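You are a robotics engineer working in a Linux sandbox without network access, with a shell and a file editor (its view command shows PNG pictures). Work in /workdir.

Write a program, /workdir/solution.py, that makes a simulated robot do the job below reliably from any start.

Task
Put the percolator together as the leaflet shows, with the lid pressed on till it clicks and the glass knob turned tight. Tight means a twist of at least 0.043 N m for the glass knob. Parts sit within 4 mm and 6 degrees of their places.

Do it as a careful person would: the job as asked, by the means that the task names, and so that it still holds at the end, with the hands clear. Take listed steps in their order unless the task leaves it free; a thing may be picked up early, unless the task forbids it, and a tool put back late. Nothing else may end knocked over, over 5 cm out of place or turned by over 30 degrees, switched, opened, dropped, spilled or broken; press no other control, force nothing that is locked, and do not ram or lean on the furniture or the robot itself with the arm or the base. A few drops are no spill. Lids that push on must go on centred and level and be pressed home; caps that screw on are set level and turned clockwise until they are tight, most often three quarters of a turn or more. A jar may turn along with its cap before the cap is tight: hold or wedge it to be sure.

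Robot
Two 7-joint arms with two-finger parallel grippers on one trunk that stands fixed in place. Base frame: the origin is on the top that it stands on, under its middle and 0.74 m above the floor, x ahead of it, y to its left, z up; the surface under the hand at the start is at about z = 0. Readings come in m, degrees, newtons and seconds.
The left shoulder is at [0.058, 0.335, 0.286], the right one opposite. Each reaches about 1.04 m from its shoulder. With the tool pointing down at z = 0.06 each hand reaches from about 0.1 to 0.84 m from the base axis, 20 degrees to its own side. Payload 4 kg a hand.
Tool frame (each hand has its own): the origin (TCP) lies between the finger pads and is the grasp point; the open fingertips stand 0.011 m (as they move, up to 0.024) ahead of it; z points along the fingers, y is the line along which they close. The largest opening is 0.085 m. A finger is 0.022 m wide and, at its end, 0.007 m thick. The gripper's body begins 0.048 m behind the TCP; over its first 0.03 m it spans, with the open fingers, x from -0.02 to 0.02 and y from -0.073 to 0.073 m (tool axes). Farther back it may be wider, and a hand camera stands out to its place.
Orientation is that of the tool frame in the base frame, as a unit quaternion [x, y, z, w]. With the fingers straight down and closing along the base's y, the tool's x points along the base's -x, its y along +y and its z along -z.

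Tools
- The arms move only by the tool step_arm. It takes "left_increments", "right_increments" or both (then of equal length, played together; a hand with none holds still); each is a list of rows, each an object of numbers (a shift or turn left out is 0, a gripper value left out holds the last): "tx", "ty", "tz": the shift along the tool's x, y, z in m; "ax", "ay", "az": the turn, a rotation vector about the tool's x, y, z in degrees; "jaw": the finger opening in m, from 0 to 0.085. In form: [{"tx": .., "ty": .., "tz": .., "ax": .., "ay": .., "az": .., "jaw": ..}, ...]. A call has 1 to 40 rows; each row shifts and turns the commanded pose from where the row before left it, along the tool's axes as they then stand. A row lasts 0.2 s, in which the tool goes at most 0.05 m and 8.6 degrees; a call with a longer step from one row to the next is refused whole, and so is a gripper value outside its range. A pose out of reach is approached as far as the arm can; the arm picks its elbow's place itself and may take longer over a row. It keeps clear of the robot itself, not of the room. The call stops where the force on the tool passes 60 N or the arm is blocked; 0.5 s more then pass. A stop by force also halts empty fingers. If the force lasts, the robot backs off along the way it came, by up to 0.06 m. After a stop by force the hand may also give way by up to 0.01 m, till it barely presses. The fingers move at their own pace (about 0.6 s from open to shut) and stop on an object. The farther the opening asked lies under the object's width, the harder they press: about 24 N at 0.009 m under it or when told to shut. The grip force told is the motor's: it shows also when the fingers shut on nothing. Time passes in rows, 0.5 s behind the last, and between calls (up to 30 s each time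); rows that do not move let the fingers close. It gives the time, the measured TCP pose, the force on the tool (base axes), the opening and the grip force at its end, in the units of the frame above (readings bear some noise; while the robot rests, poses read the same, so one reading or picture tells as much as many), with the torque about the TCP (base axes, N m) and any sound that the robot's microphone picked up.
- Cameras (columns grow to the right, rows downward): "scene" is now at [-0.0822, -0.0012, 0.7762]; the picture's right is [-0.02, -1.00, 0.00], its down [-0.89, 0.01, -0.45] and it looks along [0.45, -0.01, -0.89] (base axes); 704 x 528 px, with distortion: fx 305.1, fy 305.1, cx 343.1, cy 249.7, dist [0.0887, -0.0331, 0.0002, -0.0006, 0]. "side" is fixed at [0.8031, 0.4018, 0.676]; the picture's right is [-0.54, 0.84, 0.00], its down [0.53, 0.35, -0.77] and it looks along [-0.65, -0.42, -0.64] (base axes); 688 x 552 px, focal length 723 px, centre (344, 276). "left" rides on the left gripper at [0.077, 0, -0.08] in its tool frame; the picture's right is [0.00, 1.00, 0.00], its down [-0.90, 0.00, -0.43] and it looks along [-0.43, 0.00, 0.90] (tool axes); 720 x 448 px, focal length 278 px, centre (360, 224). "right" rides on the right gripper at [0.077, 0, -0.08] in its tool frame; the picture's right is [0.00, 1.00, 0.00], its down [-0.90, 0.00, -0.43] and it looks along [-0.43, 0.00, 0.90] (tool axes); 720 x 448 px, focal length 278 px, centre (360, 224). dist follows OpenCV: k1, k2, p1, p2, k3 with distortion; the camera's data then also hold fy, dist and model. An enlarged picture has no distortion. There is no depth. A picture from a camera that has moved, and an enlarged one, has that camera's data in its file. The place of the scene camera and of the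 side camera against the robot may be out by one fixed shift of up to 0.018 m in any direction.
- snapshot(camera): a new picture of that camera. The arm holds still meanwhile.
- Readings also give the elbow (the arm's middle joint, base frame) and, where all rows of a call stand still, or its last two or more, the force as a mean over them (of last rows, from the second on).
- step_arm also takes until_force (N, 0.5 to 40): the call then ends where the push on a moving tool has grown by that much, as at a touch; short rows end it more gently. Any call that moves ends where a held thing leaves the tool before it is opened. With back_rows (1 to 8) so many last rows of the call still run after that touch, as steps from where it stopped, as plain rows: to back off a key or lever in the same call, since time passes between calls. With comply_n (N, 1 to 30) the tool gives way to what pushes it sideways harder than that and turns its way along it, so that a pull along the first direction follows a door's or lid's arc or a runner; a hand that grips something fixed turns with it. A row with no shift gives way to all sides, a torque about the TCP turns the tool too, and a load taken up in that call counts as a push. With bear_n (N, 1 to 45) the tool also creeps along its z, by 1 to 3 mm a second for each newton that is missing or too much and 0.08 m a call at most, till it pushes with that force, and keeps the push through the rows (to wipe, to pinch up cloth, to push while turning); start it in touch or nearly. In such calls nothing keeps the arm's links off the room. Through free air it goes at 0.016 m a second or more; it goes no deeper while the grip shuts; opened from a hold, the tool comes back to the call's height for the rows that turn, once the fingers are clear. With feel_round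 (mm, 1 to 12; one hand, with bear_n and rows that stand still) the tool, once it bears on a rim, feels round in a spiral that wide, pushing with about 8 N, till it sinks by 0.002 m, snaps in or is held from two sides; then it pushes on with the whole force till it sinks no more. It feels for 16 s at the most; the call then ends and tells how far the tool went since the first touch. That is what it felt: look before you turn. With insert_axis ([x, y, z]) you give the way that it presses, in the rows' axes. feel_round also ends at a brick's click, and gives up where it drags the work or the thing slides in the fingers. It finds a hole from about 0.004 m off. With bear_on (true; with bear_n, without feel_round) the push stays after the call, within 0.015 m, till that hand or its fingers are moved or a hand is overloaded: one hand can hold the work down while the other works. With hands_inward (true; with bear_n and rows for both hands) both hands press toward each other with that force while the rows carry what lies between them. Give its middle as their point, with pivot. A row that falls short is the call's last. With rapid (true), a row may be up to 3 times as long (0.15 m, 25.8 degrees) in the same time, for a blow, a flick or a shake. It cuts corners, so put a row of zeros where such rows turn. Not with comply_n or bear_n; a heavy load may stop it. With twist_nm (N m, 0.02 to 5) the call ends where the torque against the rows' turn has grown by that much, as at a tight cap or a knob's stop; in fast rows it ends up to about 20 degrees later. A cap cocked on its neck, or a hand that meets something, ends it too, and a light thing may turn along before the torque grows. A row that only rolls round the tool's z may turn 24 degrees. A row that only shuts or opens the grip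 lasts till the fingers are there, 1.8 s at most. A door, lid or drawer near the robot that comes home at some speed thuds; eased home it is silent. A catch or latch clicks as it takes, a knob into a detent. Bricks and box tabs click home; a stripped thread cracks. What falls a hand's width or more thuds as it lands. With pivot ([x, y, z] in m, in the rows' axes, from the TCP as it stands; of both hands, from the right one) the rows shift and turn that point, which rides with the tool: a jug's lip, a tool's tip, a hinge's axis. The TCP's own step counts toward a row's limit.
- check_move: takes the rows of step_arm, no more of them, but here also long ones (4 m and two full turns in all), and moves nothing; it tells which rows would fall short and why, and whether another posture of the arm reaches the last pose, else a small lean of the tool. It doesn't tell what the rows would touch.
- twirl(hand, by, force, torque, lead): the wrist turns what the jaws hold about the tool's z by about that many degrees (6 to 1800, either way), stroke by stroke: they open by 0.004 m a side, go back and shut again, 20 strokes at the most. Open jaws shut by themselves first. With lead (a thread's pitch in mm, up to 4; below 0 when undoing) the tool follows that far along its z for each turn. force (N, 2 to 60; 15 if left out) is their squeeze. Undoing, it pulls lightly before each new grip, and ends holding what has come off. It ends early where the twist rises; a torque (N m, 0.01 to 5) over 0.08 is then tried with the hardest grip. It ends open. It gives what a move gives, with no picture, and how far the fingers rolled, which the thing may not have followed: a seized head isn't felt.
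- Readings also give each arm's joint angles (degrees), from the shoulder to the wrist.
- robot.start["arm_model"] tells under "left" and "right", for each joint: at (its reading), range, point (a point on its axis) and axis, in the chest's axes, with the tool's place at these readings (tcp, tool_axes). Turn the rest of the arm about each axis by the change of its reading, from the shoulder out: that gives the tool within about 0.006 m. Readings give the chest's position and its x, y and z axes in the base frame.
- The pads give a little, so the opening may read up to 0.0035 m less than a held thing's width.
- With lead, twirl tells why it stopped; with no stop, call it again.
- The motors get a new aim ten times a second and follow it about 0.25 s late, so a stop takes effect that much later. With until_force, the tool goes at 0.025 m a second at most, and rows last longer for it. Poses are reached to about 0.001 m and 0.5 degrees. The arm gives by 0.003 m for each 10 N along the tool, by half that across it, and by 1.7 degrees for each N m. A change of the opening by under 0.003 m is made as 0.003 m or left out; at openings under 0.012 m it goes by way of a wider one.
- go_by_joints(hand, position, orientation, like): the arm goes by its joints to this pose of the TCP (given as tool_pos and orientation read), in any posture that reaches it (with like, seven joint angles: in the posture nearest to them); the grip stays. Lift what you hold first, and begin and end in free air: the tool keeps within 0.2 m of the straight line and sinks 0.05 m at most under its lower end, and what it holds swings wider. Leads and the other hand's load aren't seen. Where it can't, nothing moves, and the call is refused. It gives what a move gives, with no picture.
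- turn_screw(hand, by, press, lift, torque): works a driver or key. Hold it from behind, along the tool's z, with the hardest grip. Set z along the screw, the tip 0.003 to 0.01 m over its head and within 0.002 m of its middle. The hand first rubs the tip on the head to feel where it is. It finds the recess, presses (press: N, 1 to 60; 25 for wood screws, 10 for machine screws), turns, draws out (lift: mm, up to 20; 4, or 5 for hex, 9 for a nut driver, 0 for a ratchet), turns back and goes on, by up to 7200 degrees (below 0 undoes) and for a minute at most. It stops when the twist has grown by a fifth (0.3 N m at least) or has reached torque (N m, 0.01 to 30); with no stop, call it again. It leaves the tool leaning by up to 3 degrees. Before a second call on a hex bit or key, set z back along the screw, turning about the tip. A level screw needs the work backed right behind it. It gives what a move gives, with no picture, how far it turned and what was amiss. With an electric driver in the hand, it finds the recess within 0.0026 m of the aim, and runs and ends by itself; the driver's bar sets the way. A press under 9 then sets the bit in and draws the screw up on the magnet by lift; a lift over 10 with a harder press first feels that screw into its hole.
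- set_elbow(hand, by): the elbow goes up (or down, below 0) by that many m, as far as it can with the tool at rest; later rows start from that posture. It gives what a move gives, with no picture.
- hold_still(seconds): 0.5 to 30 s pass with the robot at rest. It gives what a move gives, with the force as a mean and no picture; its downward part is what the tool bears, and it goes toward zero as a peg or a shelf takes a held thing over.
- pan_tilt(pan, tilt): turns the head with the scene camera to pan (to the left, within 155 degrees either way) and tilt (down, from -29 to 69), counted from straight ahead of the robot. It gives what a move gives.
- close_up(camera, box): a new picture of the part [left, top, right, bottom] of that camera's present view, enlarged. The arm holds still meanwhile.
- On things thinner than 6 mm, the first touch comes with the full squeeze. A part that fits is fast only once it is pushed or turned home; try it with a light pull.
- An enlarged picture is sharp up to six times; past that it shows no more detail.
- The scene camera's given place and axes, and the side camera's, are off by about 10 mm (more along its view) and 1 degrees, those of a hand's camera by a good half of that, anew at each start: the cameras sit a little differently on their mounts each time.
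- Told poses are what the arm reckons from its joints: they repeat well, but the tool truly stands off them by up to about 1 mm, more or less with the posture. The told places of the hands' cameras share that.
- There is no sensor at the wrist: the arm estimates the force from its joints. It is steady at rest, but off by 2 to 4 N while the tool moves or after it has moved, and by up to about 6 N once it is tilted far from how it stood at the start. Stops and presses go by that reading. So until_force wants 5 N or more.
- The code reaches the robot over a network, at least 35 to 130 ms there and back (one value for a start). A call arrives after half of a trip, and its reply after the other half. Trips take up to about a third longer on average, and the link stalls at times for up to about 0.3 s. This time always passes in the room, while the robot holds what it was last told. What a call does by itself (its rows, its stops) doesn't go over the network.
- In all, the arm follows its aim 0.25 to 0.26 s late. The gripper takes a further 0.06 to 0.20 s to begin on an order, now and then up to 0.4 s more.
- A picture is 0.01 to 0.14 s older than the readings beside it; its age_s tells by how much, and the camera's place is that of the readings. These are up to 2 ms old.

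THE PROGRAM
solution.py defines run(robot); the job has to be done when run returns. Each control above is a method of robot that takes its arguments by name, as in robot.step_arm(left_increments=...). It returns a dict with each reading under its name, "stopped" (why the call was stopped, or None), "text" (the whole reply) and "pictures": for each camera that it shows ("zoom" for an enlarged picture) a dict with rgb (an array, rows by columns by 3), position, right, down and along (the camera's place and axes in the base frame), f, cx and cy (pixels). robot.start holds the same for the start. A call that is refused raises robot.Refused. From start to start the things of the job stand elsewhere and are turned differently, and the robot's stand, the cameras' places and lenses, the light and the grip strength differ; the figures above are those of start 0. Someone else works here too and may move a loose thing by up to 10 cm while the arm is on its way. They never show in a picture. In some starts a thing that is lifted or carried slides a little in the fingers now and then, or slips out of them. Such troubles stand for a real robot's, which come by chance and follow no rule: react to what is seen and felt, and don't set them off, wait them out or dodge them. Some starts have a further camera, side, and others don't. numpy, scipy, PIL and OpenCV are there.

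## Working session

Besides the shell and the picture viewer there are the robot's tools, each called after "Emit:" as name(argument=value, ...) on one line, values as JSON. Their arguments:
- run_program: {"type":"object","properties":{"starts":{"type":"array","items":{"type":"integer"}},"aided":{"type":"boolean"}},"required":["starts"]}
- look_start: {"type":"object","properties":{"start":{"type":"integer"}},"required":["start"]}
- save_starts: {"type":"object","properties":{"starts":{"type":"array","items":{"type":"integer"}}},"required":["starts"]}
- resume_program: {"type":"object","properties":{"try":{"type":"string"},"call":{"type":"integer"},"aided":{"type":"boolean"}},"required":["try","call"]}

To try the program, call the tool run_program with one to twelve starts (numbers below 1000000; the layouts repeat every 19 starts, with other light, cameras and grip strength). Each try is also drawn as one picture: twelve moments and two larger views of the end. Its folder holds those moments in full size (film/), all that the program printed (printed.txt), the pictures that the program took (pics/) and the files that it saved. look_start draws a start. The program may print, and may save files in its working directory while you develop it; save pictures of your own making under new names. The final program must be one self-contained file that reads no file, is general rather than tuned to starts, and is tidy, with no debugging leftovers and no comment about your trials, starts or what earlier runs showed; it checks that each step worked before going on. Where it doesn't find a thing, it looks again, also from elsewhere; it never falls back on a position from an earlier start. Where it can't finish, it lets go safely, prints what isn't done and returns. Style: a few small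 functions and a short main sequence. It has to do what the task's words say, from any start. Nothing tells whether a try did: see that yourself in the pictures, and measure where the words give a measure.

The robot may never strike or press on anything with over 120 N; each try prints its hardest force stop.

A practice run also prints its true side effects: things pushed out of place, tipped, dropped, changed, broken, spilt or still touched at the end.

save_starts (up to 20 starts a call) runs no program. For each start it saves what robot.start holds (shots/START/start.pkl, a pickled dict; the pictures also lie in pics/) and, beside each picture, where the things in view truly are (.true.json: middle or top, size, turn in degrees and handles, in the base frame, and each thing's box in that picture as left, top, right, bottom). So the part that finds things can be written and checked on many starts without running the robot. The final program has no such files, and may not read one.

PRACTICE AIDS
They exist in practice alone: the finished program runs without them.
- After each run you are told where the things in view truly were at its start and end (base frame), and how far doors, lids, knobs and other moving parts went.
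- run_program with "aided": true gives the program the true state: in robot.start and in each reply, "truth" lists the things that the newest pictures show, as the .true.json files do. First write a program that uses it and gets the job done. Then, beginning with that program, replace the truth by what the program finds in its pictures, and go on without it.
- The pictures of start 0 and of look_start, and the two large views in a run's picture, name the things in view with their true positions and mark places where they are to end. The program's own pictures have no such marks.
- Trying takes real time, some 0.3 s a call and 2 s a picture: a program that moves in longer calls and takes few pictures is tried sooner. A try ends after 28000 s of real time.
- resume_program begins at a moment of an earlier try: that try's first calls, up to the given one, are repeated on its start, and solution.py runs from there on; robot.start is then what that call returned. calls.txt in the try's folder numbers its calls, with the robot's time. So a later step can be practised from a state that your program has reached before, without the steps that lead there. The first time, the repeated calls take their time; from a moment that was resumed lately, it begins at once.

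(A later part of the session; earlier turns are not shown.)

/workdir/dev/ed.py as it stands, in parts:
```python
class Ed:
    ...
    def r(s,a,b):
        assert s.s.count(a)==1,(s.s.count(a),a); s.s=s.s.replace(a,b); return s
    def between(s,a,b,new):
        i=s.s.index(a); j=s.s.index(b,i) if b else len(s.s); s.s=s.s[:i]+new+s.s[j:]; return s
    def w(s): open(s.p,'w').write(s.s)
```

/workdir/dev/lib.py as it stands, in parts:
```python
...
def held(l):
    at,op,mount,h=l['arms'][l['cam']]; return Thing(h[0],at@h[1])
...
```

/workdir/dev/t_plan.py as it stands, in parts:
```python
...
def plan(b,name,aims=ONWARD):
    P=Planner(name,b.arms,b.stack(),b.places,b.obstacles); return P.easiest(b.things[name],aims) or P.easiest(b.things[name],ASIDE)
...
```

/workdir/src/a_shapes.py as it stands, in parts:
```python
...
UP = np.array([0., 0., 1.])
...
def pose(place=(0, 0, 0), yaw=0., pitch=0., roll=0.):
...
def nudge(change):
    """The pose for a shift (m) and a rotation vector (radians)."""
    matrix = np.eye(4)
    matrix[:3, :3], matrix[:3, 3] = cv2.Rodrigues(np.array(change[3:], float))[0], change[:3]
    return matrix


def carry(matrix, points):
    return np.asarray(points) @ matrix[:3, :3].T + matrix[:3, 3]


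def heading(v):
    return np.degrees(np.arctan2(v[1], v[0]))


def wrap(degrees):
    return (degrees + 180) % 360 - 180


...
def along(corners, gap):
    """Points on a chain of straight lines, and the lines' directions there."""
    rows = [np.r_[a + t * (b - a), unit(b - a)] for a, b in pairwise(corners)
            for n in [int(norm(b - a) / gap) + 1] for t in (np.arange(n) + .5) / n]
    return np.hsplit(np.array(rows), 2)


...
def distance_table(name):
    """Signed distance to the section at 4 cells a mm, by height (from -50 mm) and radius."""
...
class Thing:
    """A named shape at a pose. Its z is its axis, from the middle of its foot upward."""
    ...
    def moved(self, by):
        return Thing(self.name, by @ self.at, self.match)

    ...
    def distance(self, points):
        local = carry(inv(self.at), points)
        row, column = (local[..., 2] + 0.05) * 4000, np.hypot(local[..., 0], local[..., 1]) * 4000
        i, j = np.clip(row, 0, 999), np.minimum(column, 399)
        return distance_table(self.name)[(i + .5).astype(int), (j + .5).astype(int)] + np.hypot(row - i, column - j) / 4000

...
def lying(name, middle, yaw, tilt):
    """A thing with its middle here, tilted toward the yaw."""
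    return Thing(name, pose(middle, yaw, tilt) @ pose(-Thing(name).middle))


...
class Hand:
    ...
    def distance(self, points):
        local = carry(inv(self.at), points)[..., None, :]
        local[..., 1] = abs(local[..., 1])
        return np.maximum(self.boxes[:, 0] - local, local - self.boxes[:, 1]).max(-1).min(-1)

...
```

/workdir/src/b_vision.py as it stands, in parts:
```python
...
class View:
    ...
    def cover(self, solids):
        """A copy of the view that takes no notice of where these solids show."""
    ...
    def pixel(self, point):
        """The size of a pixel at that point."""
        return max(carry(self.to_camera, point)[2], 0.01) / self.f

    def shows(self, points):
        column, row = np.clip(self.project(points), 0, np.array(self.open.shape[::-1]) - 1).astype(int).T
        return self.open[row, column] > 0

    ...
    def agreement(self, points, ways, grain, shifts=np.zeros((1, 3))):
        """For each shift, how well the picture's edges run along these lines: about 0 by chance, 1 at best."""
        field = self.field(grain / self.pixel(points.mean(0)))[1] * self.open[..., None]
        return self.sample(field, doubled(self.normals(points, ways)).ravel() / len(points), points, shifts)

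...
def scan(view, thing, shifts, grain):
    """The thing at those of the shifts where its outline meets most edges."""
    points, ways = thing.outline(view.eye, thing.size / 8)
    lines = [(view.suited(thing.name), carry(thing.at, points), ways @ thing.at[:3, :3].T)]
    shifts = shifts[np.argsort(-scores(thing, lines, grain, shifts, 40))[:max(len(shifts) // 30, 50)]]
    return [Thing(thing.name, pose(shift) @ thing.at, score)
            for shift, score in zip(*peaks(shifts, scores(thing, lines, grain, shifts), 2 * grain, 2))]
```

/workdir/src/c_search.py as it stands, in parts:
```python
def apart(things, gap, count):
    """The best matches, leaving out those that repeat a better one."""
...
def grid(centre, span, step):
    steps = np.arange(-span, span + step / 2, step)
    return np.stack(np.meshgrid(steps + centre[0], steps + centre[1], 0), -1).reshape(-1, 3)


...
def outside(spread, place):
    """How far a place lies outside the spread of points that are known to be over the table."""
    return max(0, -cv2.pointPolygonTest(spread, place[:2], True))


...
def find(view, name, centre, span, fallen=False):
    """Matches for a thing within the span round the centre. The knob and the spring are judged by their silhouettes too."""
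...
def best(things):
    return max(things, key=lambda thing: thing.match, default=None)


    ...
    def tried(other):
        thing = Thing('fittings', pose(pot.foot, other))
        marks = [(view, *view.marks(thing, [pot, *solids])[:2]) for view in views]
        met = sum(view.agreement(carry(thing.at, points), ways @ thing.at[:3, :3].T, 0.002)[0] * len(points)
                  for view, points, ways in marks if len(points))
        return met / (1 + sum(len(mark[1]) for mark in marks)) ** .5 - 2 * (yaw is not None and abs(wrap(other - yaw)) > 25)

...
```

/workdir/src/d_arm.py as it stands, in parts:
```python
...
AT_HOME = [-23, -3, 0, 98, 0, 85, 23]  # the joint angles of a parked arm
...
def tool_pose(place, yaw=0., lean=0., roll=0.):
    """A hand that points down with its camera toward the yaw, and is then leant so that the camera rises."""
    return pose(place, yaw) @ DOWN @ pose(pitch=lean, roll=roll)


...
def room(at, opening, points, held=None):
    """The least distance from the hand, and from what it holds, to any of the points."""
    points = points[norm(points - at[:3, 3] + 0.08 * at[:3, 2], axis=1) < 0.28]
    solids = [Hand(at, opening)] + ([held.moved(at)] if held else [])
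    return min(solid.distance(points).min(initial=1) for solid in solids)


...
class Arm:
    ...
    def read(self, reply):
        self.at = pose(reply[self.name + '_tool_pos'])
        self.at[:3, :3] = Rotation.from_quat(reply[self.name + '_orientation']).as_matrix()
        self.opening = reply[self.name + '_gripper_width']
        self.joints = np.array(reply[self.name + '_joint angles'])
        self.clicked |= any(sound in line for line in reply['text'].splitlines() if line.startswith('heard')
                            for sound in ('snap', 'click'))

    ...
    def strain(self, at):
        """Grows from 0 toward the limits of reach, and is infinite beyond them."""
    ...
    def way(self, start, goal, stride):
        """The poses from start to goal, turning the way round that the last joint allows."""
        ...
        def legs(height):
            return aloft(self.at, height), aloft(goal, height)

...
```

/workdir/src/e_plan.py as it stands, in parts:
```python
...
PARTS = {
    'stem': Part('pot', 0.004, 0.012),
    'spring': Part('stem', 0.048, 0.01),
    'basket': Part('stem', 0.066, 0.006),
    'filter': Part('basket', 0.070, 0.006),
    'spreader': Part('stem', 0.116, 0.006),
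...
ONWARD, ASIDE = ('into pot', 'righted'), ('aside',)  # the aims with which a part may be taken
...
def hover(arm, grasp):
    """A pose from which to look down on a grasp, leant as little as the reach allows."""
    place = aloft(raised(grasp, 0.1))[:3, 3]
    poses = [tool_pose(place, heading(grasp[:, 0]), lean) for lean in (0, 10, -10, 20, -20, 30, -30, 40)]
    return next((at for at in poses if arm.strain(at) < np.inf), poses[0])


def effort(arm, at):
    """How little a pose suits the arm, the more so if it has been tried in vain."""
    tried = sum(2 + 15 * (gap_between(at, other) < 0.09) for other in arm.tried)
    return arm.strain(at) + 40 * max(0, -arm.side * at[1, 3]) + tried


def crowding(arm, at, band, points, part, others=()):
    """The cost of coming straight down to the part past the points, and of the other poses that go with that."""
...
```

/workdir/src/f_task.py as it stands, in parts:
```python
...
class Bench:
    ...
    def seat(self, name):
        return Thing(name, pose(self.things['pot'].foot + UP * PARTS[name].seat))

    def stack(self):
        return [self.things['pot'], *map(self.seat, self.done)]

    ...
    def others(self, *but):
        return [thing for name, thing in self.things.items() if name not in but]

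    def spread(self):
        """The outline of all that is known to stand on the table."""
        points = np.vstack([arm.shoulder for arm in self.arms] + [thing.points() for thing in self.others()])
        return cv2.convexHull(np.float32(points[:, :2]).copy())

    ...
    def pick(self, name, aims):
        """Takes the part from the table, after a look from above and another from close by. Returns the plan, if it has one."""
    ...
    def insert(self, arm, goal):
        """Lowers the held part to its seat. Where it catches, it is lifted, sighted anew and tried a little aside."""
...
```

```bash
cd /workdir && cat > /tmp/e8.py <<'E'
import sys; sys.path.insert(0,'/workdir/dev')
from ed import Ed
(Ed('src/a_shapes.py')
 .r("""        return distance_table(self.name)[(i + .5).astype(int), (j + .5).astype(int)] + np.hypot(row - i, column - j) / 4000
""","""        beyond = np.hypot(row - i, column - j) / 4000
        return distance_table(self.name)[(i + .5).astype(int), (j + .5).astype(int)] + beyond
""")
 .r("""[(-56, -9, -125), (-30, 17, -85)], [(30, -9, -120), (98, 20, -84)], [(30, -9, -205), (85, 46, -150)]]) / 1000""",
    """[(-56, -9, -125), (-30, 17, -85)], [(30, -9, -120), (98, 20, -84)], [(30, -9, -205), (85, 46, -150)],
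        ]) / 1000""").w())
(Ed('src/b_vision.py')
 .r("For each shift, the agreement of a coil's rings, the outermost above all, less the strong edges just outside it.","For each shift, the agreement of a coil's rings, the outermost above all, less the edges just outside it.")
 .r("Seen from close by, the spring is full of edges that would draw an outline astray. So all poses near it are tried.","From close by, the spring is full of edges that would draw an outline astray. So all poses near it are tried.")
 .r("""        turned = thing.moved(frame @ nudge(np.r_[0, 0, 0, np.radians(turn) * np.eye(3)[slack[3:6].argmax()]]) @ inv(frame))
""","""        turned = thing.moved(frame @ nudge(np.radians(turn) * np.eye(6)[3 + slack[3:6].argmax()]) @ inv(frame))
""")
 .r("""            means.append(np.average([view.agreement(points[::n], ways[::n], grain, shifts) for view, points, ways in kind
                                     for n in [len(points) // most + 1]], 0, [len(line[1]) for line in kind]))
""","""            met = [view.agreement(points[::n], ways[::n], grain, shifts)
                   for view, points, ways in kind for n in [len(points) // most + 1]]
            means.append(np.average(met, 0, [len(points) for _, points, _ in kind]))
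""").w())
(Ed('src/c_search.py')
 .between("    best = []\n","\n\ndef rests","""    kept = []
    for thing in sorted(things, key=lambda thing: -thing.match):
        if len(kept) < count and all(norm(thing.foot - old.foot) + norm(thing.top - old.top) > gap for old in kept):
            kept.append(thing)
    return kept
""")
 .between("    cells, found = int(span","\n\ndef from_above","""    half = span / (int(span / (0.1 * view.eye[2])) + 1)  # Within a cell this small, the outline hardly changes.
    found = []
    for tilt, height in tilts:
        model = lying(name, UP * (0.004 + height), 0, tilt)
        grain = max(model.radius / 20 if model.lies else model.size / 25, view.pixel(np.r_[centre[:2], 0]))
        yaws = np.linspace(0, 360, int(2 * model.size / grain) if 1 < tilt < 179 else 1, endpoint=False)
        cells = [cell for cell in grid(centre, span - half, 2 * half)
                 if view.shows(grid(cell, half, half / 2) + UP * height).any()]
        shifts = grid((0, 0), half, 1.5 * grain)
        found += apart([thing for cell, yaw in product(cells, yaws)
                        for thing in scan(view, model.moved(pose(cell, yaw)), shifts, grain)], 6 * grain, 4)
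    return found
""")
 .r("For each rest of the knob or the spring, the poses in which it best covers the green or the glitter at the spot.","For each rest of the knob or the spring, the poses that best cover the green or the glitter at the spot.")
 .r("Matches for a thing within the span round the centre. The knob and the spring are judged by their silhouettes too.","Matches for a thing within the span round the centre. Knob and spring are judged by their silhouettes too.")
 .r("The pot's spout and handle, and with them the way that it is turned. A known yaw holds unless they show clearly.","The pot's spout and handle, which tell how it is turned. A known yaw holds unless they show clearly.")
 .r("""        return met / (1 + sum(len(mark[1]) for mark in marks)) ** .5 - 2 * (yaw is not None and abs(wrap(other - yaw)) > 25)
""","""        strange = yaw is not None and abs(wrap(other - yaw)) > 25
        return met / (1 + sum(len(mark[1]) for mark in marks)) ** .5 - 2 * strange
""")
 .r("The pot, for a camera whose distance is in doubt. One edge of the rim can pass for the other, so all distances are tried.","The pot, when the camera's distance is in doubt. Many are tried, as one edge of the rim passes for the other.").w())
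(Ed('src/d_arm.py')
 .r("""            return min([0.025] + [room(at, self.opening, points, self.held) for at in self.way(*legs(height), 0.02)[1:-1]])
""","""            across = self.way(*legs(height), 0.02)[1:-1]
            return min([0.025] + [room(at, self.opening, points, self.held) for at in across])
""")
 .r("""            turn = Rotation.from_matrix(self.home[:3, :3]).as_quat().tolist()
            self.read(self.robot.go_by_joints(hand=self.name, position=self.home[:3, 3].tolist(), orientation=turn, like=AT_HOME))
""","""            place, turn = self.home[:3, 3].tolist(), Rotation.from_matrix(self.home[:3, :3]).as_quat().tolist()
            self.read(self.robot.go_by_joints(hand=self.name, position=place, orientation=turn, like=AT_HOME))
""").w())
(Ed('src/e_plan.py')
 .r("# It goes into the pot by its first band. The others, of which those with a roll are end to end, serve when it has fallen over.","# It goes into the pot by its first band. The others (those with a roll are end to end) serve when it has fallen over.")
 .r("""        seat, entry = (self.stack[0].foot + UP * z for z in (PARTS[held.name].seat, max(thing.top[2] for thing in self.stack)))
""","""        seat = self.stack[0].foot + UP * PARTS[held.name].seat
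        entry = self.stack[0].foot + UP * max(thing.top[2] for thing in self.stack)
""")
 .r("""                goals += [(tilt + cost + effort(arm, at), at)
                          for cost, place in self.places for yaw in range(0, 360, 30) for at in [pose(place, yaw) @ rest]]
""","""                goals += [(tilt + cost + effort(arm, at), at) for cost, place in self.places
                          for yaw in range(0, 360, 30) for at in [pose(place, yaw) @ rest]]
""")
 .between("            held, tilts = part.moved(inv(grasp))","        return self.goals[key]","""            held = part.moved(inv(grasp))
            tilts = (-1, part.tilt - 20) if aim == 'righted' else (part.tilt - 20, part.tilt + 20)
            place = self.in_pot if aim == 'into pot' else partial(self.on_table, tilts=tilts)
            self.goals[key] = place(arm, held, band)
""")
 .r("""        cost = crowding(plan.arm, plan.grasp, plan.band, self.points[plan.arm], plan.part, [hover(plan.arm, plan.grasp)])
""","""        arm, grasp = plan.arm, plan.grasp
        cost = crowding(arm, grasp, plan.band, self.points[arm], plan.part, [hover(arm, grasp)])
""").w())
(Ed('src/f_task.py')
 .between("        found = best(Thing(name, thing.at, thing.match - 2 * max","        return found if seen","""        found = best(Thing(name, thing.at, thing.match - 2 * max(0, outside(self.spread(), thing.middle) - 0.18))
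                     for view, centre, span in sights
                     for thing in find(view.cover(self.others()), name, centre, span, fallen)
                     if all(norm(thing.middle - place) > 0.02 for place in self.mistaken))
""")
 .r("""            return np.concatenate([carry(told @ nudge(guess[:6]), point) - rim for told, point in sights] + [guess[:6] * 0.02])
""","""            found_at = np.array([carry(told @ nudge(guess[:6]), point) for told, point in sights])
            return np.r_[(found_at - rim).ravel(), 0.02 * guess[:6]]
""")
 .r("""        return [name for name in ('basket', 'lid', 'filter', 'spreader', 'stem', 'knob', 'spring') if name not in self.done]
""","""        names = 'basket', 'lid', 'filter', 'spreader', 'stem', 'knob', 'spring'
        return [name for name in names if name not in self.done]
""")
 .r("Takes the part from the table, after a look from above and another from close by. Returns the plan, if it has one.","Takes the part up, after a look from above and another from close by. Returns the plan, if there is one.")
 .r("""        for gap, other in sorted((other.distance(points).min(), other.name) for other in self.others() if other.name in PARTS):
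            if other != name and gap < 0.07 and (plan := self.pick(other, ASIDE)):
""","""        gaps = [(other.distance(points).min(), other.name) for other in self.others(name) if other.name in PARTS]
        for gap, other in sorted(gaps):
            if gap < 0.07 and (plan := self.pick(other, ASIDE)):
""")
 .r("""        arm = min(self.arms, key=lambda arm: arm.strain(tool_pose(self.seat(name).top, heading(self.seat(name).top - arm.shoulder)))
                  + (arm is not self.plan.arm))
""","""        top = self.seat(name).top
        arm = min(self.arms, key=lambda arm: arm.strain(tool_pose(top, heading(top - arm.shoulder)))
                  + (arm is not self.plan.arm))
""")
 .r("Turns the knob, pressing the pot onto the table, till the pot turns along, which takes well over the twist asked.","Turns the knob till the pot, pressed onto the table, turns along. That takes well over the twist asked.").w())
E
python3 /tmp/e8.py; dev/build.sh final; awk 'length>120{print FNR": "$0}' solution.py; cp -r src w/src_027; dev/build.sh
```

```text
1404 solution.py
1494 solution.py
```

Emit:
run_program(starts=[63,78,82,83,84,85,86,87], aided=true)

```text
start 63: the program ran to its end; ended at 2068 s after 485 calls; force stops 0; side effects: none; picture: runs/027_start63/film.png
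truly, at the start (base frame, m): percolator pot middle [0.526, 0.01, 0.065], turned -121.0 degrees; pump stem middle [0.211, 0.066, 0.079], turned -38.0 degrees; basket spring middle [0.361, 0.059, 0.017], turned -42.0 degrees; coffee basket middle [0.309, -0.053, 0.033], turned -13.0 degrees; filter disc middle [0.193, -0.095, 0.016], turned 0.0 degrees; spreader plate middle [0.715, -0.098, 0.015], turned 0.0 degrees; percolator lid middle [0.853, -0.068, 0.022], turned 41.0 degrees; glass knob middle [0.706, 0.161, 0.018], turned 33.0 degrees; percolator leaflet middle [0.504, 0.269, 0.133], turned 1.0 degrees; percolator parts board middle [0.255, -0.04, 0.01], turned 0.0 degrees
truly, at the end (base frame, m): percolator pot middle [0.526, 0.01, 0.065], turned -121.0 degrees; pump stem middle [0.6, -0.197, 0.016], turned 72.0 degrees; basket spring middle [0.361, 0.059, 0.017], turned -42.0 degrees; coffee basket middle [0.309, -0.053, 0.033], turned -13.0 degrees; filter disc middle [0.193, -0.095, 0.016], turned 0.0 degrees; spreader plate middle [0.715, -0.098, 0.015], turned 0.0 degrees; percolator lid middle [0.853, -0.068, 0.022], turned 41.0 degrees; glass knob middle [0.706, 0.161, 0.018], turned 33.0 degrees; percolator leaflet middle [0.504, 0.269, 0.133], turned 1.0 degrees
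the stem left the fingers
the stem is not where it was seen
no hand can take the stem as it lies
the stem is nowhere to be seen
the stem is not where it was seen
no hand can take the stem as it lies
the stem is not where it was seen
the stem is nowhere to be seen
the stem is not where it was seen
the stem is nowhere to be seen
the stem is not where it was seen
the stem is not where it was seen
Not done: put in the stem, put in the spring, put in the basket, put in the filter, put in the spreader, put in the lid, press the lid home, put in the knob, turn the knob tight

start 78: the program ran to its end; ended at 616 s after 387 calls; force stops 0; side effects: none; picture: runs/027_start78/film.png
truly, at the start (base frame, m): percolator pot middle [0.257, 0.104, 0.065], turned 174.0 degrees; pump stem middle [0.42, 0.413, 0.079], turned -7.0 degrees; basket spring middle [0.42, 0.243, 0.017], turned 94.0 degrees; coffee basket middle [0.255, 0.285, 0.033], turned -90.0 degrees; filter disc middle [0.275, 0.414, 0.016], turned -25.0 degrees; spreader plate middle [0.367, -0.061, 0.015], turned -100.0 degrees; percolator lid middle [0.389, -0.222, 0.022], turned 69.0 degrees; glass knob middle [0.258, -0.223, 0.024], turned 171.0 degrees; percolator leaflet middle [0.608, 0.035, 0.133], turned -88.0 degrees; percolator parts board middle [0.31, 0.345, 0.01], turned -90.0 degrees; percolator lid board middle [0.306, -0.148, 0.004], turned -103.0 degrees
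truly, at the end (base frame, m): percolator pot middle [0.263, 0.105, 0.065], turned 159.0 degrees; pump stem middle [0.28, 0.097, 0.075], turned -96.0 degrees; basket spring middle [0.28, 0.098, 0.057], turned 61.0 degrees; coffee basket middle [0.279, 0.097, 0.091], turned -98.0 degrees; filter disc middle [0.279, 0.098, 0.078], turned -63.0 degrees; spreader plate middle [0.28, 0.098, 0.123], turned -101.0 degrees; percolator lid middle [0.279, 0.099, 0.136], turned 87.0 degrees; glass knob middle [0.279, 0.099, 0.158], turned 168.0 degrees; percolator parts board middle [0.31, 0.345, 0.01], turned -90.0 degrees
the lid left the fingers
The percolator is together.

start 82: the program ran to its end; ended at 718 s after 447 calls; force stops 0; side effects: none; picture: runs/027_start82/film.png
truly, at the start (base frame, m): percolator pot middle [0.526, 0.009, 0.065], turned -121.0 degrees; pump stem middle [0.211, 0.066, 0.079], turned -39.0 degrees; basket spring middle [0.361, 0.059, 0.017], turned -42.0 degrees; coffee basket middle [0.309, -0.053, 0.033], turned -13.0 degrees; filter disc middle [0.193, -0.095, 0.016], turned 0.0 degrees; spreader plate middle [0.715, -0.098, 0.015], turned 0.0 degrees; percolator lid middle [0.853, -0.068, 0.022], turned 41.0 degrees; glass knob middle [0.706, 0.16, 0.018], turned 33.0 degrees; percolator leaflet middle [0.504, 0.268, 0.133], turned 1.0 degrees; percolator parts board middle [0.255, -0.04, 0.01], turned 0.0 degrees
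truly, at the end (base frame, m): percolator pot middle [0.539, 0.012, 0.065], turned -131.0 degrees; pump stem middle [0.549, 0.024, 0.075], turned -4.0 degrees; basket spring middle [0.549, 0.024, 0.057], turned 26.0 degrees; coffee basket middle [0.549, 0.024, 0.091], turned -40.0 degrees; filter disc middle [0.549, 0.024, 0.078], turned -21.0 degrees; spreader plate middle [0.549, 0.024, 0.123], turned 1.0 degrees; percolator lid middle [0.551, 0.025, 0.135], turned 48.0 degrees; glass knob middle [0.551, 0.025, 0.157], turned -151.0 degrees; percolator leaflet middle [0.499, 0.269, 0.133], turned 0.0 degrees
the stem left the fingers
the spreader is not where it was seen
the lid left the fingers
The percolator is together.

start 83: the program ran to its end; ended at 530 s after 371 calls; force stops 0; side effects: none; picture: runs/027_start83/film.png
truly, at the start (base frame, m): percolator pot middle [0.352, -0.01, 0.065], turned -97.0 degrees; pump stem middle [0.373, 0.307, 0.079], turned -90.0 degrees; basket spring middle [0.361, 0.246, 0.017], turned 167.0 degrees; coffee basket middle [0.296, 0.159, 0.033], turned -18.0 degrees; filter disc middle [0.256, 0.308, 0.016], turned -90.0 degrees; spreader plate middle [0.371, -0.186, 0.015], turned -4.0 degrees; percolator lid middle [0.201, -0.152, 0.019], turned 91.0 degrees; glass knob middle [0.215, -0.317, 0.024], turned -166.0 degrees; percolator leaflet middle [0.587, 0.062, 0.133], turned -100.0 degrees; percolator parts board middle [0.311, 0.247, 0.01], turned -90.0 degrees; percolator lid board middle [0.31, -0.275, 0.004], turned -90.0 degrees
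truly, at the end (base frame, m): percolator pot middle [0.348, -0.007, 0.065], turned -114.0 degrees; pump stem middle [0.355, 0.008, 0.075], turned -159.0 degrees; basket spring middle [0.355, 0.009, 0.057], turned 21.0 degrees; coffee basket middle [0.356, 0.008, 0.091], turned -103.0 degrees; filter disc middle [0.356, 0.008, 0.078], turned -163.0 degrees; spreader plate middle [0.356, 0.008, 0.123], turned 17.0 degrees; percolator lid middle [0.355, 0.009, 0.136], turned 87.0 degrees; glass knob middle [0.355, 0.009, 0.158], turned -124.0 degrees; percolator lid board middle [0.31, -0.275, 0.004], turned -90.0 degrees; percolator parts board middle [0.311, 0.247, 0.01], turned -90.0 degrees
The percolator is together.

start 84: the program ran to its end; ended at 553 s after 366 calls; force stops 0; side effects: none; picture: runs/027_start84/film.png
truly, at the start (base frame, m): percolator pot middle [0.305, -0.03, 0.065], turned -166.0 degrees; pump stem middle [0.41, 0.235, 0.079], turned 137.0 degrees; basket spring middle [0.418, 0.158, 0.017], turned -102.0 degrees; coffee basket middle [0.281, 0.145, 0.033], turned 94.0 degrees; filter disc middle [0.271, 0.31, 0.016], turned -96.0 degrees; spreader plate middle [0.263, -0.186, 0.015], turned -7.0 degrees; percolator lid middle [0.438, -0.37, 0.02], turned 93.0 degrees; glass knob middle [0.296, -0.326, 0.024], turned 99.0 degrees; percolator leaflet middle [0.621, 0.014, 0.133], turned -90.0 degrees; percolator parts board middle [0.32, 0.243, 0.01], turned -96.0 degrees; percolator lid board middle [0.32, -0.275, 0.004], turned -79.0 degrees
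truly, at the end (base frame, m): percolator pot middle [0.307, -0.023, 0.065], turned 179.0 degrees; pump stem middle [0.323, -0.025, 0.075], turned 83.0 degrees; basket spring middle [0.322, -0.025, 0.057], turned -86.0 degrees; coffee basket middle [0.323, -0.025, 0.091], turned 120.0 degrees; filter disc middle [0.323, -0.026, 0.078], turned -87.0 degrees; spreader plate middle [0.323, -0.024, 0.123], turned 46.0 degrees; percolator lid middle [0.324, -0.024, 0.135], turned 123.0 degrees; glass knob middle [0.324, -0.024, 0.157], turned 144.0 degrees; percolator lid board middle [0.32, -0.275, 0.004], turned -79.0 degrees; percolator parts board middle [0.32, 0.243, 0.01], turned -96.0 degrees
The percolator is together.

start 85: the program ran to its end; ended at 577 s after 379 calls; force stops 0; side effects: none; picture: runs/027_start85/film.png
truly, at the start (base frame, m): percolator pot middle [0.343, -0.025, 0.065], turned 81.0 degrees; pump stem middle [0.374, 0.269, 0.079], turned 127.0 degrees; basket spring middle [0.305, 0.125, 0.017], turned -16.0 degrees; coffee basket middle [0.224, 0.17, 0.033], turned -135.0 degrees; filter disc middle [0.223, 0.302, 0.016], turned 148.0 degrees; spreader plate middle [0.31, -0.21, 0.015], turned -9.0 degrees; percolator lid middle [0.143, -0.166, 0.019], turned 147.0 degrees; glass knob middle [0.176, -0.314, 0.024], turned 114.0 degrees; percolator leaflet middle [0.559, -0.012, 0.133], turned -92.0 degrees; percolator parts board middle [0.263, 0.251, 0.01], turned -93.0 degrees; percolator lid board middle [0.257, -0.281, 0.004], turned -92.0 degrees
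truly, at the end (base frame, m): percolator pot middle [0.35, -0.029, 0.065], turned 65.0 degrees; pump stem middle [0.343, -0.046, 0.075], turned 61.0 degrees; basket spring middle [0.343, -0.045, 0.057], turned -102.0 degrees; coffee basket middle [0.343, -0.046, 0.091], turned -167.0 degrees; filter disc middle [0.343, -0.045, 0.078], turned 86.0 degrees; spreader plate middle [0.343, -0.045, 0.123], turned 6.0 degrees; percolator lid middle [0.343, -0.044, 0.135], turned 152.0 degrees; glass knob middle [0.343, -0.044, 0.157], turned 6.0 degrees; percolator lid board middle [0.257, -0.281, 0.004], turned -92.0 degrees; water bottle middle [0.1, 0.71, 0.167], turned 90.0 degrees; percolator parts board middle [0.263, 0.251, 0.01], turned -93.0 degrees
The percolator is together.

start 86: the program ran to its end; ended at 693 s after 411 calls; force stops 0; side effects: none; picture: runs/027_start86/film.png
truly, at the start (base frame, m): percolator pot middle [0.351, 0.041, 0.065], turned -1.0 degrees; pump stem middle [0.39, 0.343, 0.079], turned -77.0 degrees; basket spring middle [0.288, 0.15, 0.007], turned -177.0 degrees; coffee basket middle [0.418, 0.207, 0.033], turned -149.0 degrees; filter disc middle [0.255, 0.357, 0.016], turned -90.0 degrees; spreader plate middle [0.296, -0.123, 0.015], turned -148.0 degrees; percolator lid middle [0.243, -0.352, 0.021], turned -161.0 degrees; glass knob middle [0.171, -0.044, 0.016], turned 82.0 degrees; percolator parts board middle [0.31, 0.295, 0.01], turned -90.0 degrees; percolator leaflet middle [0.609, 0.03, 0.133], turned -88.0 degrees; percolator lid board middle [0.309, -0.214, 0.004], turned -87.0 degrees
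truly, at the end (base frame, m): percolator pot middle [0.352, 0.033, 0.065], turned -16.0 degrees; pump stem middle [0.336, 0.037, 0.075], turned -129.0 degrees; basket spring middle [0.335, 0.038, 0.057], turned 84.0 degrees; coffee basket middle [0.335, 0.037, 0.091], turned -173.0 degrees; filter disc middle [0.335, 0.036, 0.078], turned -141.0 degrees; spreader plate middle [0.336, 0.037, 0.123], turned -166.0 degrees; percolator lid middle [0.335, 0.038, 0.136], turned -103.0 degrees; glass knob middle [0.335, 0.038, 0.158], turned -172.0 degrees; percolator parts board middle [0.31, 0.295, 0.01], turned -90.0 degrees; percolator lid board middle [0.309, -0.214, 0.004], turned -87.0 degrees
The percolator is together.

start 87: the program ran to its end; ended at 557 s after 366 calls; force stops 0; side effects: none; picture: runs/027_start87/film.png
truly, at the start (base frame, m): percolator pot middle [0.35, -0.075, 0.065], turned 19.0 degrees; pump stem middle [0.411, 0.182, 0.079], turned 94.0 degrees; basket spring middle [0.375, 0.116, 0.017], turned -112.0 degrees; coffee basket middle [0.278, 0.114, 0.033], turned -146.0 degrees; filter disc middle [0.253, 0.223, 0.016], turned -89.0 degrees; spreader plate middle [0.337, -0.218, 0.015], turned 92.0 degrees; percolator lid middle [0.416, -0.459, 0.019], turned -146.0 degrees; glass knob middle [0.246, -0.366, 0.024], turned 163.0 degrees; percolator leaflet middle [0.584, -0.001, 0.133], turned -89.0 degrees; percolator parts board middle [0.309, 0.162, 0.01], turned -89.0 degrees; percolator lid board middle [0.309, -0.327, 0.004], turned -89.0 degrees
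truly, at the end (base frame, m): percolator pot middle [0.352, -0.08, 0.065], turned 3.0 degrees; pump stem middle [0.334, -0.081, 0.075], turned 45.0 degrees; basket spring middle [0.334, -0.081, 0.057], turned -87.0 degrees; coffee basket middle [0.334, -0.081, 0.091], turned 163.0 degrees; filter disc middle [0.335, -0.081, 0.078], turned -153.0 degrees; spreader plate middle [0.335, -0.081, 0.123], turned 172.0 degrees; percolator lid middle [0.335, -0.08, 0.136], turned -119.0 degrees; glass knob middle [0.335, -0.08, 0.158], turned -169.0 degrees; percolator lid board middle [0.309, -0.327, 0.004], turned -89.0 degrees
The percolator is together.
```

```bash
cd /workdir; diff -rq src w/src_027; grep -v "^      [lpfbk]\|^      sp\|CHECK\|UNWIND" runs/027_start63/dev.txt | cut -c1-190 | head -50; echo; grep -h calibrate runs/027*/dev.txt | grep -o "\(left\|right\) \[.*res [0-9.]*" | awk '{printf "%s ",$NF}'
```

```text
## prepare () call 0 t 0 pic 0
 survey[7] 
 calibrate[14] left [0.8, 10.6, -15.7] [0.08, -0.08, -0.02] res 0.31 pot m0.00 [534.6, 23.9, 0.0] t0.0 err[-0.4, -1.1, -0.5] tt0
 calibrate[21] right [-1.9, -4.6, 5.0] [0.16, -0.22, -0.11] res 0.15 pot m0.00 [534.4, 24.0, 0.0] t0.0 err[-0.6, -1.0, -0.5] tt0
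 survey[29] 
      stem m0.71 [213.0, 63.5, 1.4] t0.1 err[1.9, -2.4, -6.6] tt0
 prepare[29] drift [1.0, -9.7, -10.2]
## put_in ('stem',) call 53 t 105 pic 30
 choose[29] left grasp [-66.0, 0.0, 0.0] goal [534.0, 24.0, 143.0] [-30.0, 0.0, -0.0] into pot band 0
 inspect[31] stem m0.75 [210.6, 66.4, 8.6] t0.2 err[-0.2, 0.2, 0.6] tt0
 choose[31] left grasp [-67.0, -0.0, -0.0] goal [534.0, 24.0, 143.0] [-30.0, 0.0, -0.0] into pot band 0
 grip[32] stem m0.74 [210.4, 66.4, 7.8] t0.2 err[-0.5, 0.2, -0.2] tt0 w 0.0088 off [1.2, -0.0, -0.4]
   [66] NOTE ['heard: thud', 'stopped in row 6 (left hand): the held thing left the tool; the commanded pose is now the ']
the stem left the fingers
## put_in ('stem',) call 68 t 152 pic 33
 choose[32] left grasp [-45.0, -0.0, -0.0] goal [534.0, 24.0, 143.0] [-30.0, 0.0, -0.0] into pot band 0
 inspect[34] stem m0.38 [467.4, -25.7, 3.2] t0.5 err[253.8, -125.5, 55.2] tt103
 choose[34] right grasp [47.0, 0.0, -0.0] goal [534.0, 24.0, 143.0] [30.0, 0.0, -0.0] into pot band 0
the stem is not where it was seen
## put_in ('stem',) call 82 t 208 pic 39
 in_place[41] NO rel [-1.1, 1.4, 4.2] ev [0.18, 0.22] stem m0.17 [533.6, 25.1, 8.2] t0.2 err[320.5, -74.7, 60.2] tt103
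 survey[48] 
      stem m0.50 [275.0, 65.3, 28.9] t100.4 err[-0.3, -3.0, -2.8] tt103
 choose[48] right grasp [153.0, -20.0, 0.0] goal [562.0, -200.0, 36.0] [0.0, -19.0, -0.0] aside band 2
 inspect[50] stem m0.55 [275.0, 66.0, 30.8] t100.8 err[0.8, -0.6, -1.5] tt103
 choose[50] right grasp [151.0, -21.0, 0.0] goal [562.0, -200.0, 36.0] [0.0, -19.0, 0.0] aside band 2
 grip[51] stem m0.65 [274.5, 66.5, 34.3] t101.9 err[0.5, -0.3, 0.7] tt103 w 0.0088 off [0.4, -0.5, -0.5]
   [112] NOTE ['stopped in row 8 (right hand): the force on the tool changed by as much as was asked; the ']
 lower[51] off [0.3, -0.3, 7.1] foot 26.4 F [0.8, 0.7, -0.9]
 choose[51] right grasp [0.0, 1.0, 0.0] goal [655.0, -200.0, 26.0] [0.0, 1.0, 0.0] aside band 0
 inspect[53] stem m0.55 [529.2, -193.5, 26.8] t99.5 err[-0.8, -0.3, -1.0] tt99
 choose[53] NONE
no hand can take the stem as it lies
## put_in ('stem',) call 125 t 397 pic 54
 in_place[56] NO rel [-1.5, 0.4, 2.3] ev [0.17, 0.14] stem m0.15 [532.7, 24.5, 6.3] t0.2 err[-67.1, 221.4, 61.3] tt99
the stem is nowhere to be seen
## put_in ('stem',) call 187 t 732 pic 96
 in_place[98] NO rel [-1.2, 0.5, 4.4] ev [0.17, 0.14] stem m0.16 [532.9, 24.1, 8.4] t0.3 err[-67.1, 221.5, 63.4] tt99
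 survey[105] 
      stem m0.62 [533.6, -193.6, 27.0] t98.9 err[3.6, 0.3, 0.0] tt99
 choose[105] left grasp [-3.0, 41.0, 0.0] goal [444.0, -239.0, 27.0] [-60.0, 41.0, 0.0] aside band 1
the stem is not where it was seen
## put_in ('stem',) call 209 t 806 pic 110
 in_place[112] NO rel [-2.0, -2.0, 1.0] ev [0.14, 0.14] stem m0.14 [532.3, 22.0, 5.0] t0.0 err[-67.7, 219.0, 60.0] tt99
 survey[119] 
      stem m0.47 [619.8, -196.6, 30.4] t98.8 err[34.2, 69.1, 3.5] tt99
 choose[119] left grasp [-102.0, 59.0, 0.0] goal [204.0, 143.0, 72.0] [-60.0, -40.0, -0.0] righted band 1
 inspect[121] stem m0.49 [530.1, -192.2, 23.7] t97.6 err[0.5, 3.0, -1.7] tt99
 choose[121] NONE
no hand can take the stem as it lies

0.31 0.15 0.24 0.48 0.26 0.31 0.34 0.67 0.25 0.39 0.19 0.17 0.37 0.17 0.23 0.26 
```

```bash
cd /workdir; grep -v "^      [pfbk]\|^      sp\|^      lid\|CHECK\|UNWIND\|check_grip\|the force on the tool changed" runs/027_start82/dev.txt | cut -c1-170 | sed -n 8,200p | grep -v "^ choose" | head -90
```

```text
      stem m0.70 [207.8, 65.0, 7.7] t0.2 err[-3.1, -0.9, -0.3] tt0
 prepare[29] drift [11.0, -8.7, -16.1]
## put_in ('stem',) call 54 t 104 pic 30
 inspect[31] stem m0.76 [210.0, 67.3, 9.0] t0.4 err[-0.7, 0.9, 1.0] tt0
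 grip[32] stem m0.75 [210.2, 67.1, 10.1] t0.4 err[-0.4, 0.6, 2.1] tt0 w 0.0088 off [0.1, -0.2, 0.5]
 sight[34] [534.2, 25.0, 129.0] rel pot [-0.0, 0.0] m0.94 err[-0.8, 1.0, -0.5] tt0
   [73] NOTE ['stopped in row 20 (left hand): the held thing left the tool; the commanded pose is now the']
the stem left the fingers
## put_in ('stem',) call 77 t 160 pic 35
 in_place[37] ok rel [-0.4, -0.4, 1.6] ev [0.67, 0.73] stem m0.71 [533.8, 24.4, 5.6] t0.2 err[0.1, 0.5, 1.6] tt0
## put_in ('spring',) call 82 t 169 pic 38
 inspect[39] spring m0.70 [360.7, 59.4, 11.7] t0.0 err[-0.3, 0.4, 3.6] tt0
 grip[40] spring m0.60 [360.8, 59.2, 9.4] t0.0 err[-0.2, 0.2, 1.2] tt0 w 0.014 off [-0.4, -0.1, 1.3]
 sight[43] [534.2, 24.4, 146.0] rel pot [-0.2, -0.2] m0.70 err[-0.6, 0.6, -0.5] tt0
 lower[43] off [0.3, -0.3, 1.7] foot 75.7 F [-1.3, -0.6, 0.3]
 in_place[46] ok rel [0.0, 0.2, -0.2] ev [0.72, 0.59] spring m0.68 [534.4, 24.8, 47.8] t0.7 err[-0.7, 0.9, -0.3] tt0
## put_in ('basket',) call 111 t 211 pic 47
 inspect[48] basket m0.80 [308.2, -54.0, 7.6] t0.5 err[-0.9, -0.8, -0.4] tt0
 grip[49] basket m0.71 [308.8, -54.2, 7.9] t1.1 err[-0.6, -0.8, -0.1] tt0 w 0.0137 off [0.7, -0.3, 0.4]
 sight[52] [535.0, 23.8, 146.0] rel pot [0.5, -0.6] m0.73 err[-0.5, 0.4, -0.5] tt0
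 lower[52] off [1.0, 0.7, 3.2] foot 67.3 F [-2.0, -1.5, 4.8]
 in_place[55] ok rel [1.4, 1.4, 2.0] ev [0.82, 0.88] basket m0.82 [535.8, 25.8, 68.0] t0.2 err[-0.1, -0.1, 2.0] tt0
## put_in ('filter',) call 141 t 249 pic 56
 inspect[57] filter m0.87 [192.3, -93.5, 7.4] t1.1 err[-0.6, 1.4, -0.6] tt0
 inspect[59] filter m0.87 [192.9, -95.6, 7.7] t0.1 err[-0.1, -0.6, -0.3] tt0
 inspect[61] filter m0.87 [192.1, -93.3, 7.2] t1.1 err[-0.8, 1.6, -0.8] tt0
 grip[62] filter m0.83 [192.2, -93.3, 6.9] t0.9 err[-0.7, 1.7, -1.1] tt0 w 0.0216 off [0.7, 0.4, 0.1]
 sight[64] [535.5, 26.3, 146.0] rel pot [1.2, 1.5] m0.78 err[-0.7, 0.7, -0.5] tt0
 lower[64] off [0.1, 0.5, -0.3] foot 95.7 F [-0.8, -0.6, 0.6]
 in_place[67] ok rel [1.1, 2.0, 1.5] ev [0.86, 0.78] filter m0.81 [535.8, 26.9, 71.5] t0.5 err[-0.2, 0.9, 1.5] tt0
## put_in ('spreader',) call 183 t 315 pic 68
the spreader is not where it was seen
## put_in ('spreader',) call 193 t 330 pic 72
 survey[78] 
      leaflet m0.96 [498.8, 268.0, 5.7] t0.3
 inspect[80] spreader m0.69 [713.8, -98.8, 7.8] t0.4 err[-1.2, -0.8, -0.2] tt0
 grip[81] spreader m0.67 [713.9, -98.5, 7.5] t0.3 err[-1.1, -0.4, -0.5] tt0 w 0.018 off [0.3, 0.1, 0.1]
 sight[84] [535.7, 25.1, 146.0] rel pot [1.2, 1.1] m0.94 err[-0.5, 0.0, -0.5] tt0
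 lower[84] off [-0.4, 0.4, 2.2] foot 116.2 F [-1.2, -0.7, 6.2]
 in_place[87] ok rel [0.6, 0.7, 1.3] ev [0.86, 0.79] spreader m0.87 [534.9, 25.0, 117.3] t0.3 err[-0.0, 0.1, 1.3] tt0
## put_in ('lid',) call 229 t 400 pic 88
 inspect[89] lid m0.77 [851.6, -68.7, 8.1] t0.8 err[-1.4, -0.5, 0.1] tt0
 grip[90] lid m0.79 [851.8, -68.5, 8.6] t0.8 err[-1.1, -0.3, 0.6] tt0 w 0.0304 off [-0.8, 0.0, -1.1]
   [241] NOTE ['stopped in row 4 (right hand): the held thing left the tool; the commanded pose is now the']
the lid left the fingers
## put_in ('lid',) call 245 t 422 pic 91
 inspect[92] lid m0.60 [852.9, -69.1, 8.3] t0.7 err[-1.0, -1.0, 0.3] tt0
 grip[93] lid m0.80 [853.3, -68.7, 8.5] t0.9 err[-0.6, -0.5, 0.5] tt0 w 0.0304 off [-1.3, -1.0, -2.0]
 sight[95] [534.1, 23.2, 146.0] rel pot [-0.0, 0.0] m0.89 err[-0.9, -0.8, -0.5] tt0
 lower[95] off [0.9, 1.0, 3.3] foot 123.3 F [-2.0, 1.0, 4.8]
 in_place[98] ok rel [0.5, -0.0, 1.8] ev [0.86, 0.86] lid m0.86 [534.9, 24.6, 123.8] t0.3 err[-0.1, 0.6, 1.8] tt0
## press_lid () call 272 t 461 pic 99
 in_place[101] ok rel [0.2, -0.1, 1.2] ev [0.84, 0.88] lid m0.86 [534.7, 24.2, 123.2] t0.4 err[-0.3, 0.3, 1.2] tt0
 grip[101] lid m0.00 [534.7, 24.3, 122.0] t0.0 err[-0.3, 0.3, 0.0] tt0 w 0.0304 off [-0.4, -1.2, -0.8]
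   [284] NOTE ['heard: snap']
## put_in ('knob',) call 287 t 486 pic 102
 inspect[103] knob m0.58 [695.7, 170.9, 27.3] t122.0 err[-0.6, 1.9, 1.0] tt122
 grip[104] knob m0.54 [696.8, 172.4, 24.1] t122.0 err[-0.5, 2.5, -2.2] tt122 w 0.0324 off [0.3, -0.6, 0.5]
 lower[104] off [-0.3, 0.3, 13.7] foot 21.4 F [-1.2, 0.2, 1.6]
 inspect[106] knob m0.73 [243.7, -87.8, 23.9] t90.0 err[1.4, -0.4, -1.1] tt92
 grip[107] knob m0.49 [243.9, -87.9, 23.3] t90.0 err[1.5, -0.6, -1.7] tt92 w 0.0328 off [0.2, -0.1, 0.5]
 sight[109] [536.2, 23.3, 150.0] rel pot [0.0, -0.1] m0.72 err[1.1, -0.7, -0.5] tt0
 lower[109] off [0.2, -0.2, 8.7] foot 150.7 F [-0.5, -0.5, 2.7]
 follow_pot[110] moved 0.009935837296381285 yaw -120.3 m0.00 true [-115.0, 65.0, -135.0] z 0.2006 Mz 0.07
 sight[112] [546.0, 23.0, 150.0] rel pot [0.0, -0.1] m0.74 err[1.5, -0.8, -0.5] tt0
 lower[112] off [-0.4, 0.8, 3.5] foot 145.5 F [-2.6, 0.4, 2.2]
 in_place[115] ok rel [0.2, -0.1, 1.6] ev [0.6, 0.71] knob m0.71 [545.0, 23.1, 145.6] t0.1 err[-0.0, 0.2, 1.2] tt0
## tighten_knob () call 348 t 582 pic 116
 follow_pot[116] moved 0.00014548403433477876 yaw -114.2 m0.67 true [-114.0, 65.0, -135.0] z 0.2292 Mz 0.16
 in_place[118] ok rel [0.2, -0.3, 1.6] ev [0.64, 0.71] knob m0.73 [545.1, 23.1, 145.6] t0.1 err[0.1, 0.1, 1.2] tt0
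 grip[118] knob m0.00 [545.1, 23.1, 144.0] t0.0 err[0.1, 0.1, -0.4] tt0 w 0.0337 off [-0.2, 0.7, 0.1]
 follow_pot[120] moved 0.000716897655616231 yaw -113.6 m0.69 true [-114.0, 65.0, -135.0] z 0.1789 Mz -0.01
 follow_pot[122] moved 0.0002519536264245827 yaw -113.1 m0.64 true [-114.0, 65.0, -152.0] z 0.1791 Mz 0.03
 follow_pot[124] moved 0.0001685124015330129 yaw -113.2 m0.61 true [-114.0, 65.0, -170.0] z 0.1790 Mz 0.08
 follow_pot[126] moved 0.00021340184642616914 yaw -113.3 m0.63 true [-114.0, 65.0, 172.0] z 0.1790 Mz 0.0
 follow_pot[128] moved 0.0003389559668697452 yaw -113.2 m0.63 true [-114.0, 65.0, 154.0] z 0.1789 Mz 0.13
 follow_pot[130] moved 0.0001523466636324852 yaw -113.6 m0.65 true [-114.0, 65.0, 135.0] z 0.1788 Mz 0.05
 follow_pot[132] moved 0.0004437693477333911 yaw -113.9 m0.59 true [-114.0, 65.0, 117.0] z 0.1785 Mz 0.01
 follow_pot[134] moved 9.096266967537468e-05 yaw -114.3 m0.57 true [-114.0, 65.0, 99.0] z 0.1783 Mz 0.03
 follow_pot[136] moved 7.961223114065877e-05 yaw -114.4 m0.55 true [-114.0, 65.0, 82.0] z 0.1782 Mz -0.08
 grip[136] knob m0.00 [545.1, 23.1, 144.0] t0.0 err[0.1, -0.9, 0.6] tt0 w 0.0337 off [0.4, -0.5, 0.3]
 follow_pot[138] moved 0.0002179145980275104 yaw -113.8 m0.66 true [-115.0, 65.0, 64.0] z 0.1791 Mz 0.27
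 follow_pot[140] moved 0.0006688741916658068 yaw -113.8 m0.62 true [-115.0, 64.0, 45.0] z 0.1789 Mz 0.23
 follow_pot[142] moved 0.0006542908193197803 yaw -114.0 m0.60 true [-115.0, 64.0, 28.0] z 0.1788 Mz 0.08
 follow_pot[144] moved 0.0002798686793968753 yaw -113.9 m0.64 true [-115.0, 64.0, 10.0] z 0.1787 Mz 0.12
 follow_pot[146] moved 0.0004241190786126822 yaw -114.1 m0.63 true [-115.0, 64.0, -8.0] z 0.1786 Mz 0.1
 follow_pot[148] moved 9.46869007041738e-05 yaw -114.6 m0.61 true [-115.0, 64.0, -26.0] z 0.1785 Mz 0.2
 follow_pot[150] moved 0.00010566861500003167 yaw -114.7 m0.60 true [-115.0, 64.0, -44.0] z 0.1784 Mz 0.09
 follow_pot[152] moved 0.00038411318595448776 yaw -115.0 m0.57 true [-115.0, 64.0, -62.0] z 0.1782 Mz 0.09
 grip[152] knob m0.00 [545.1, 23.1, 144.0] t0.0 err[-1.9, -1.9, 2.6] tt0 w 0.0331 off [0.4, -0.6, -0.2]
```

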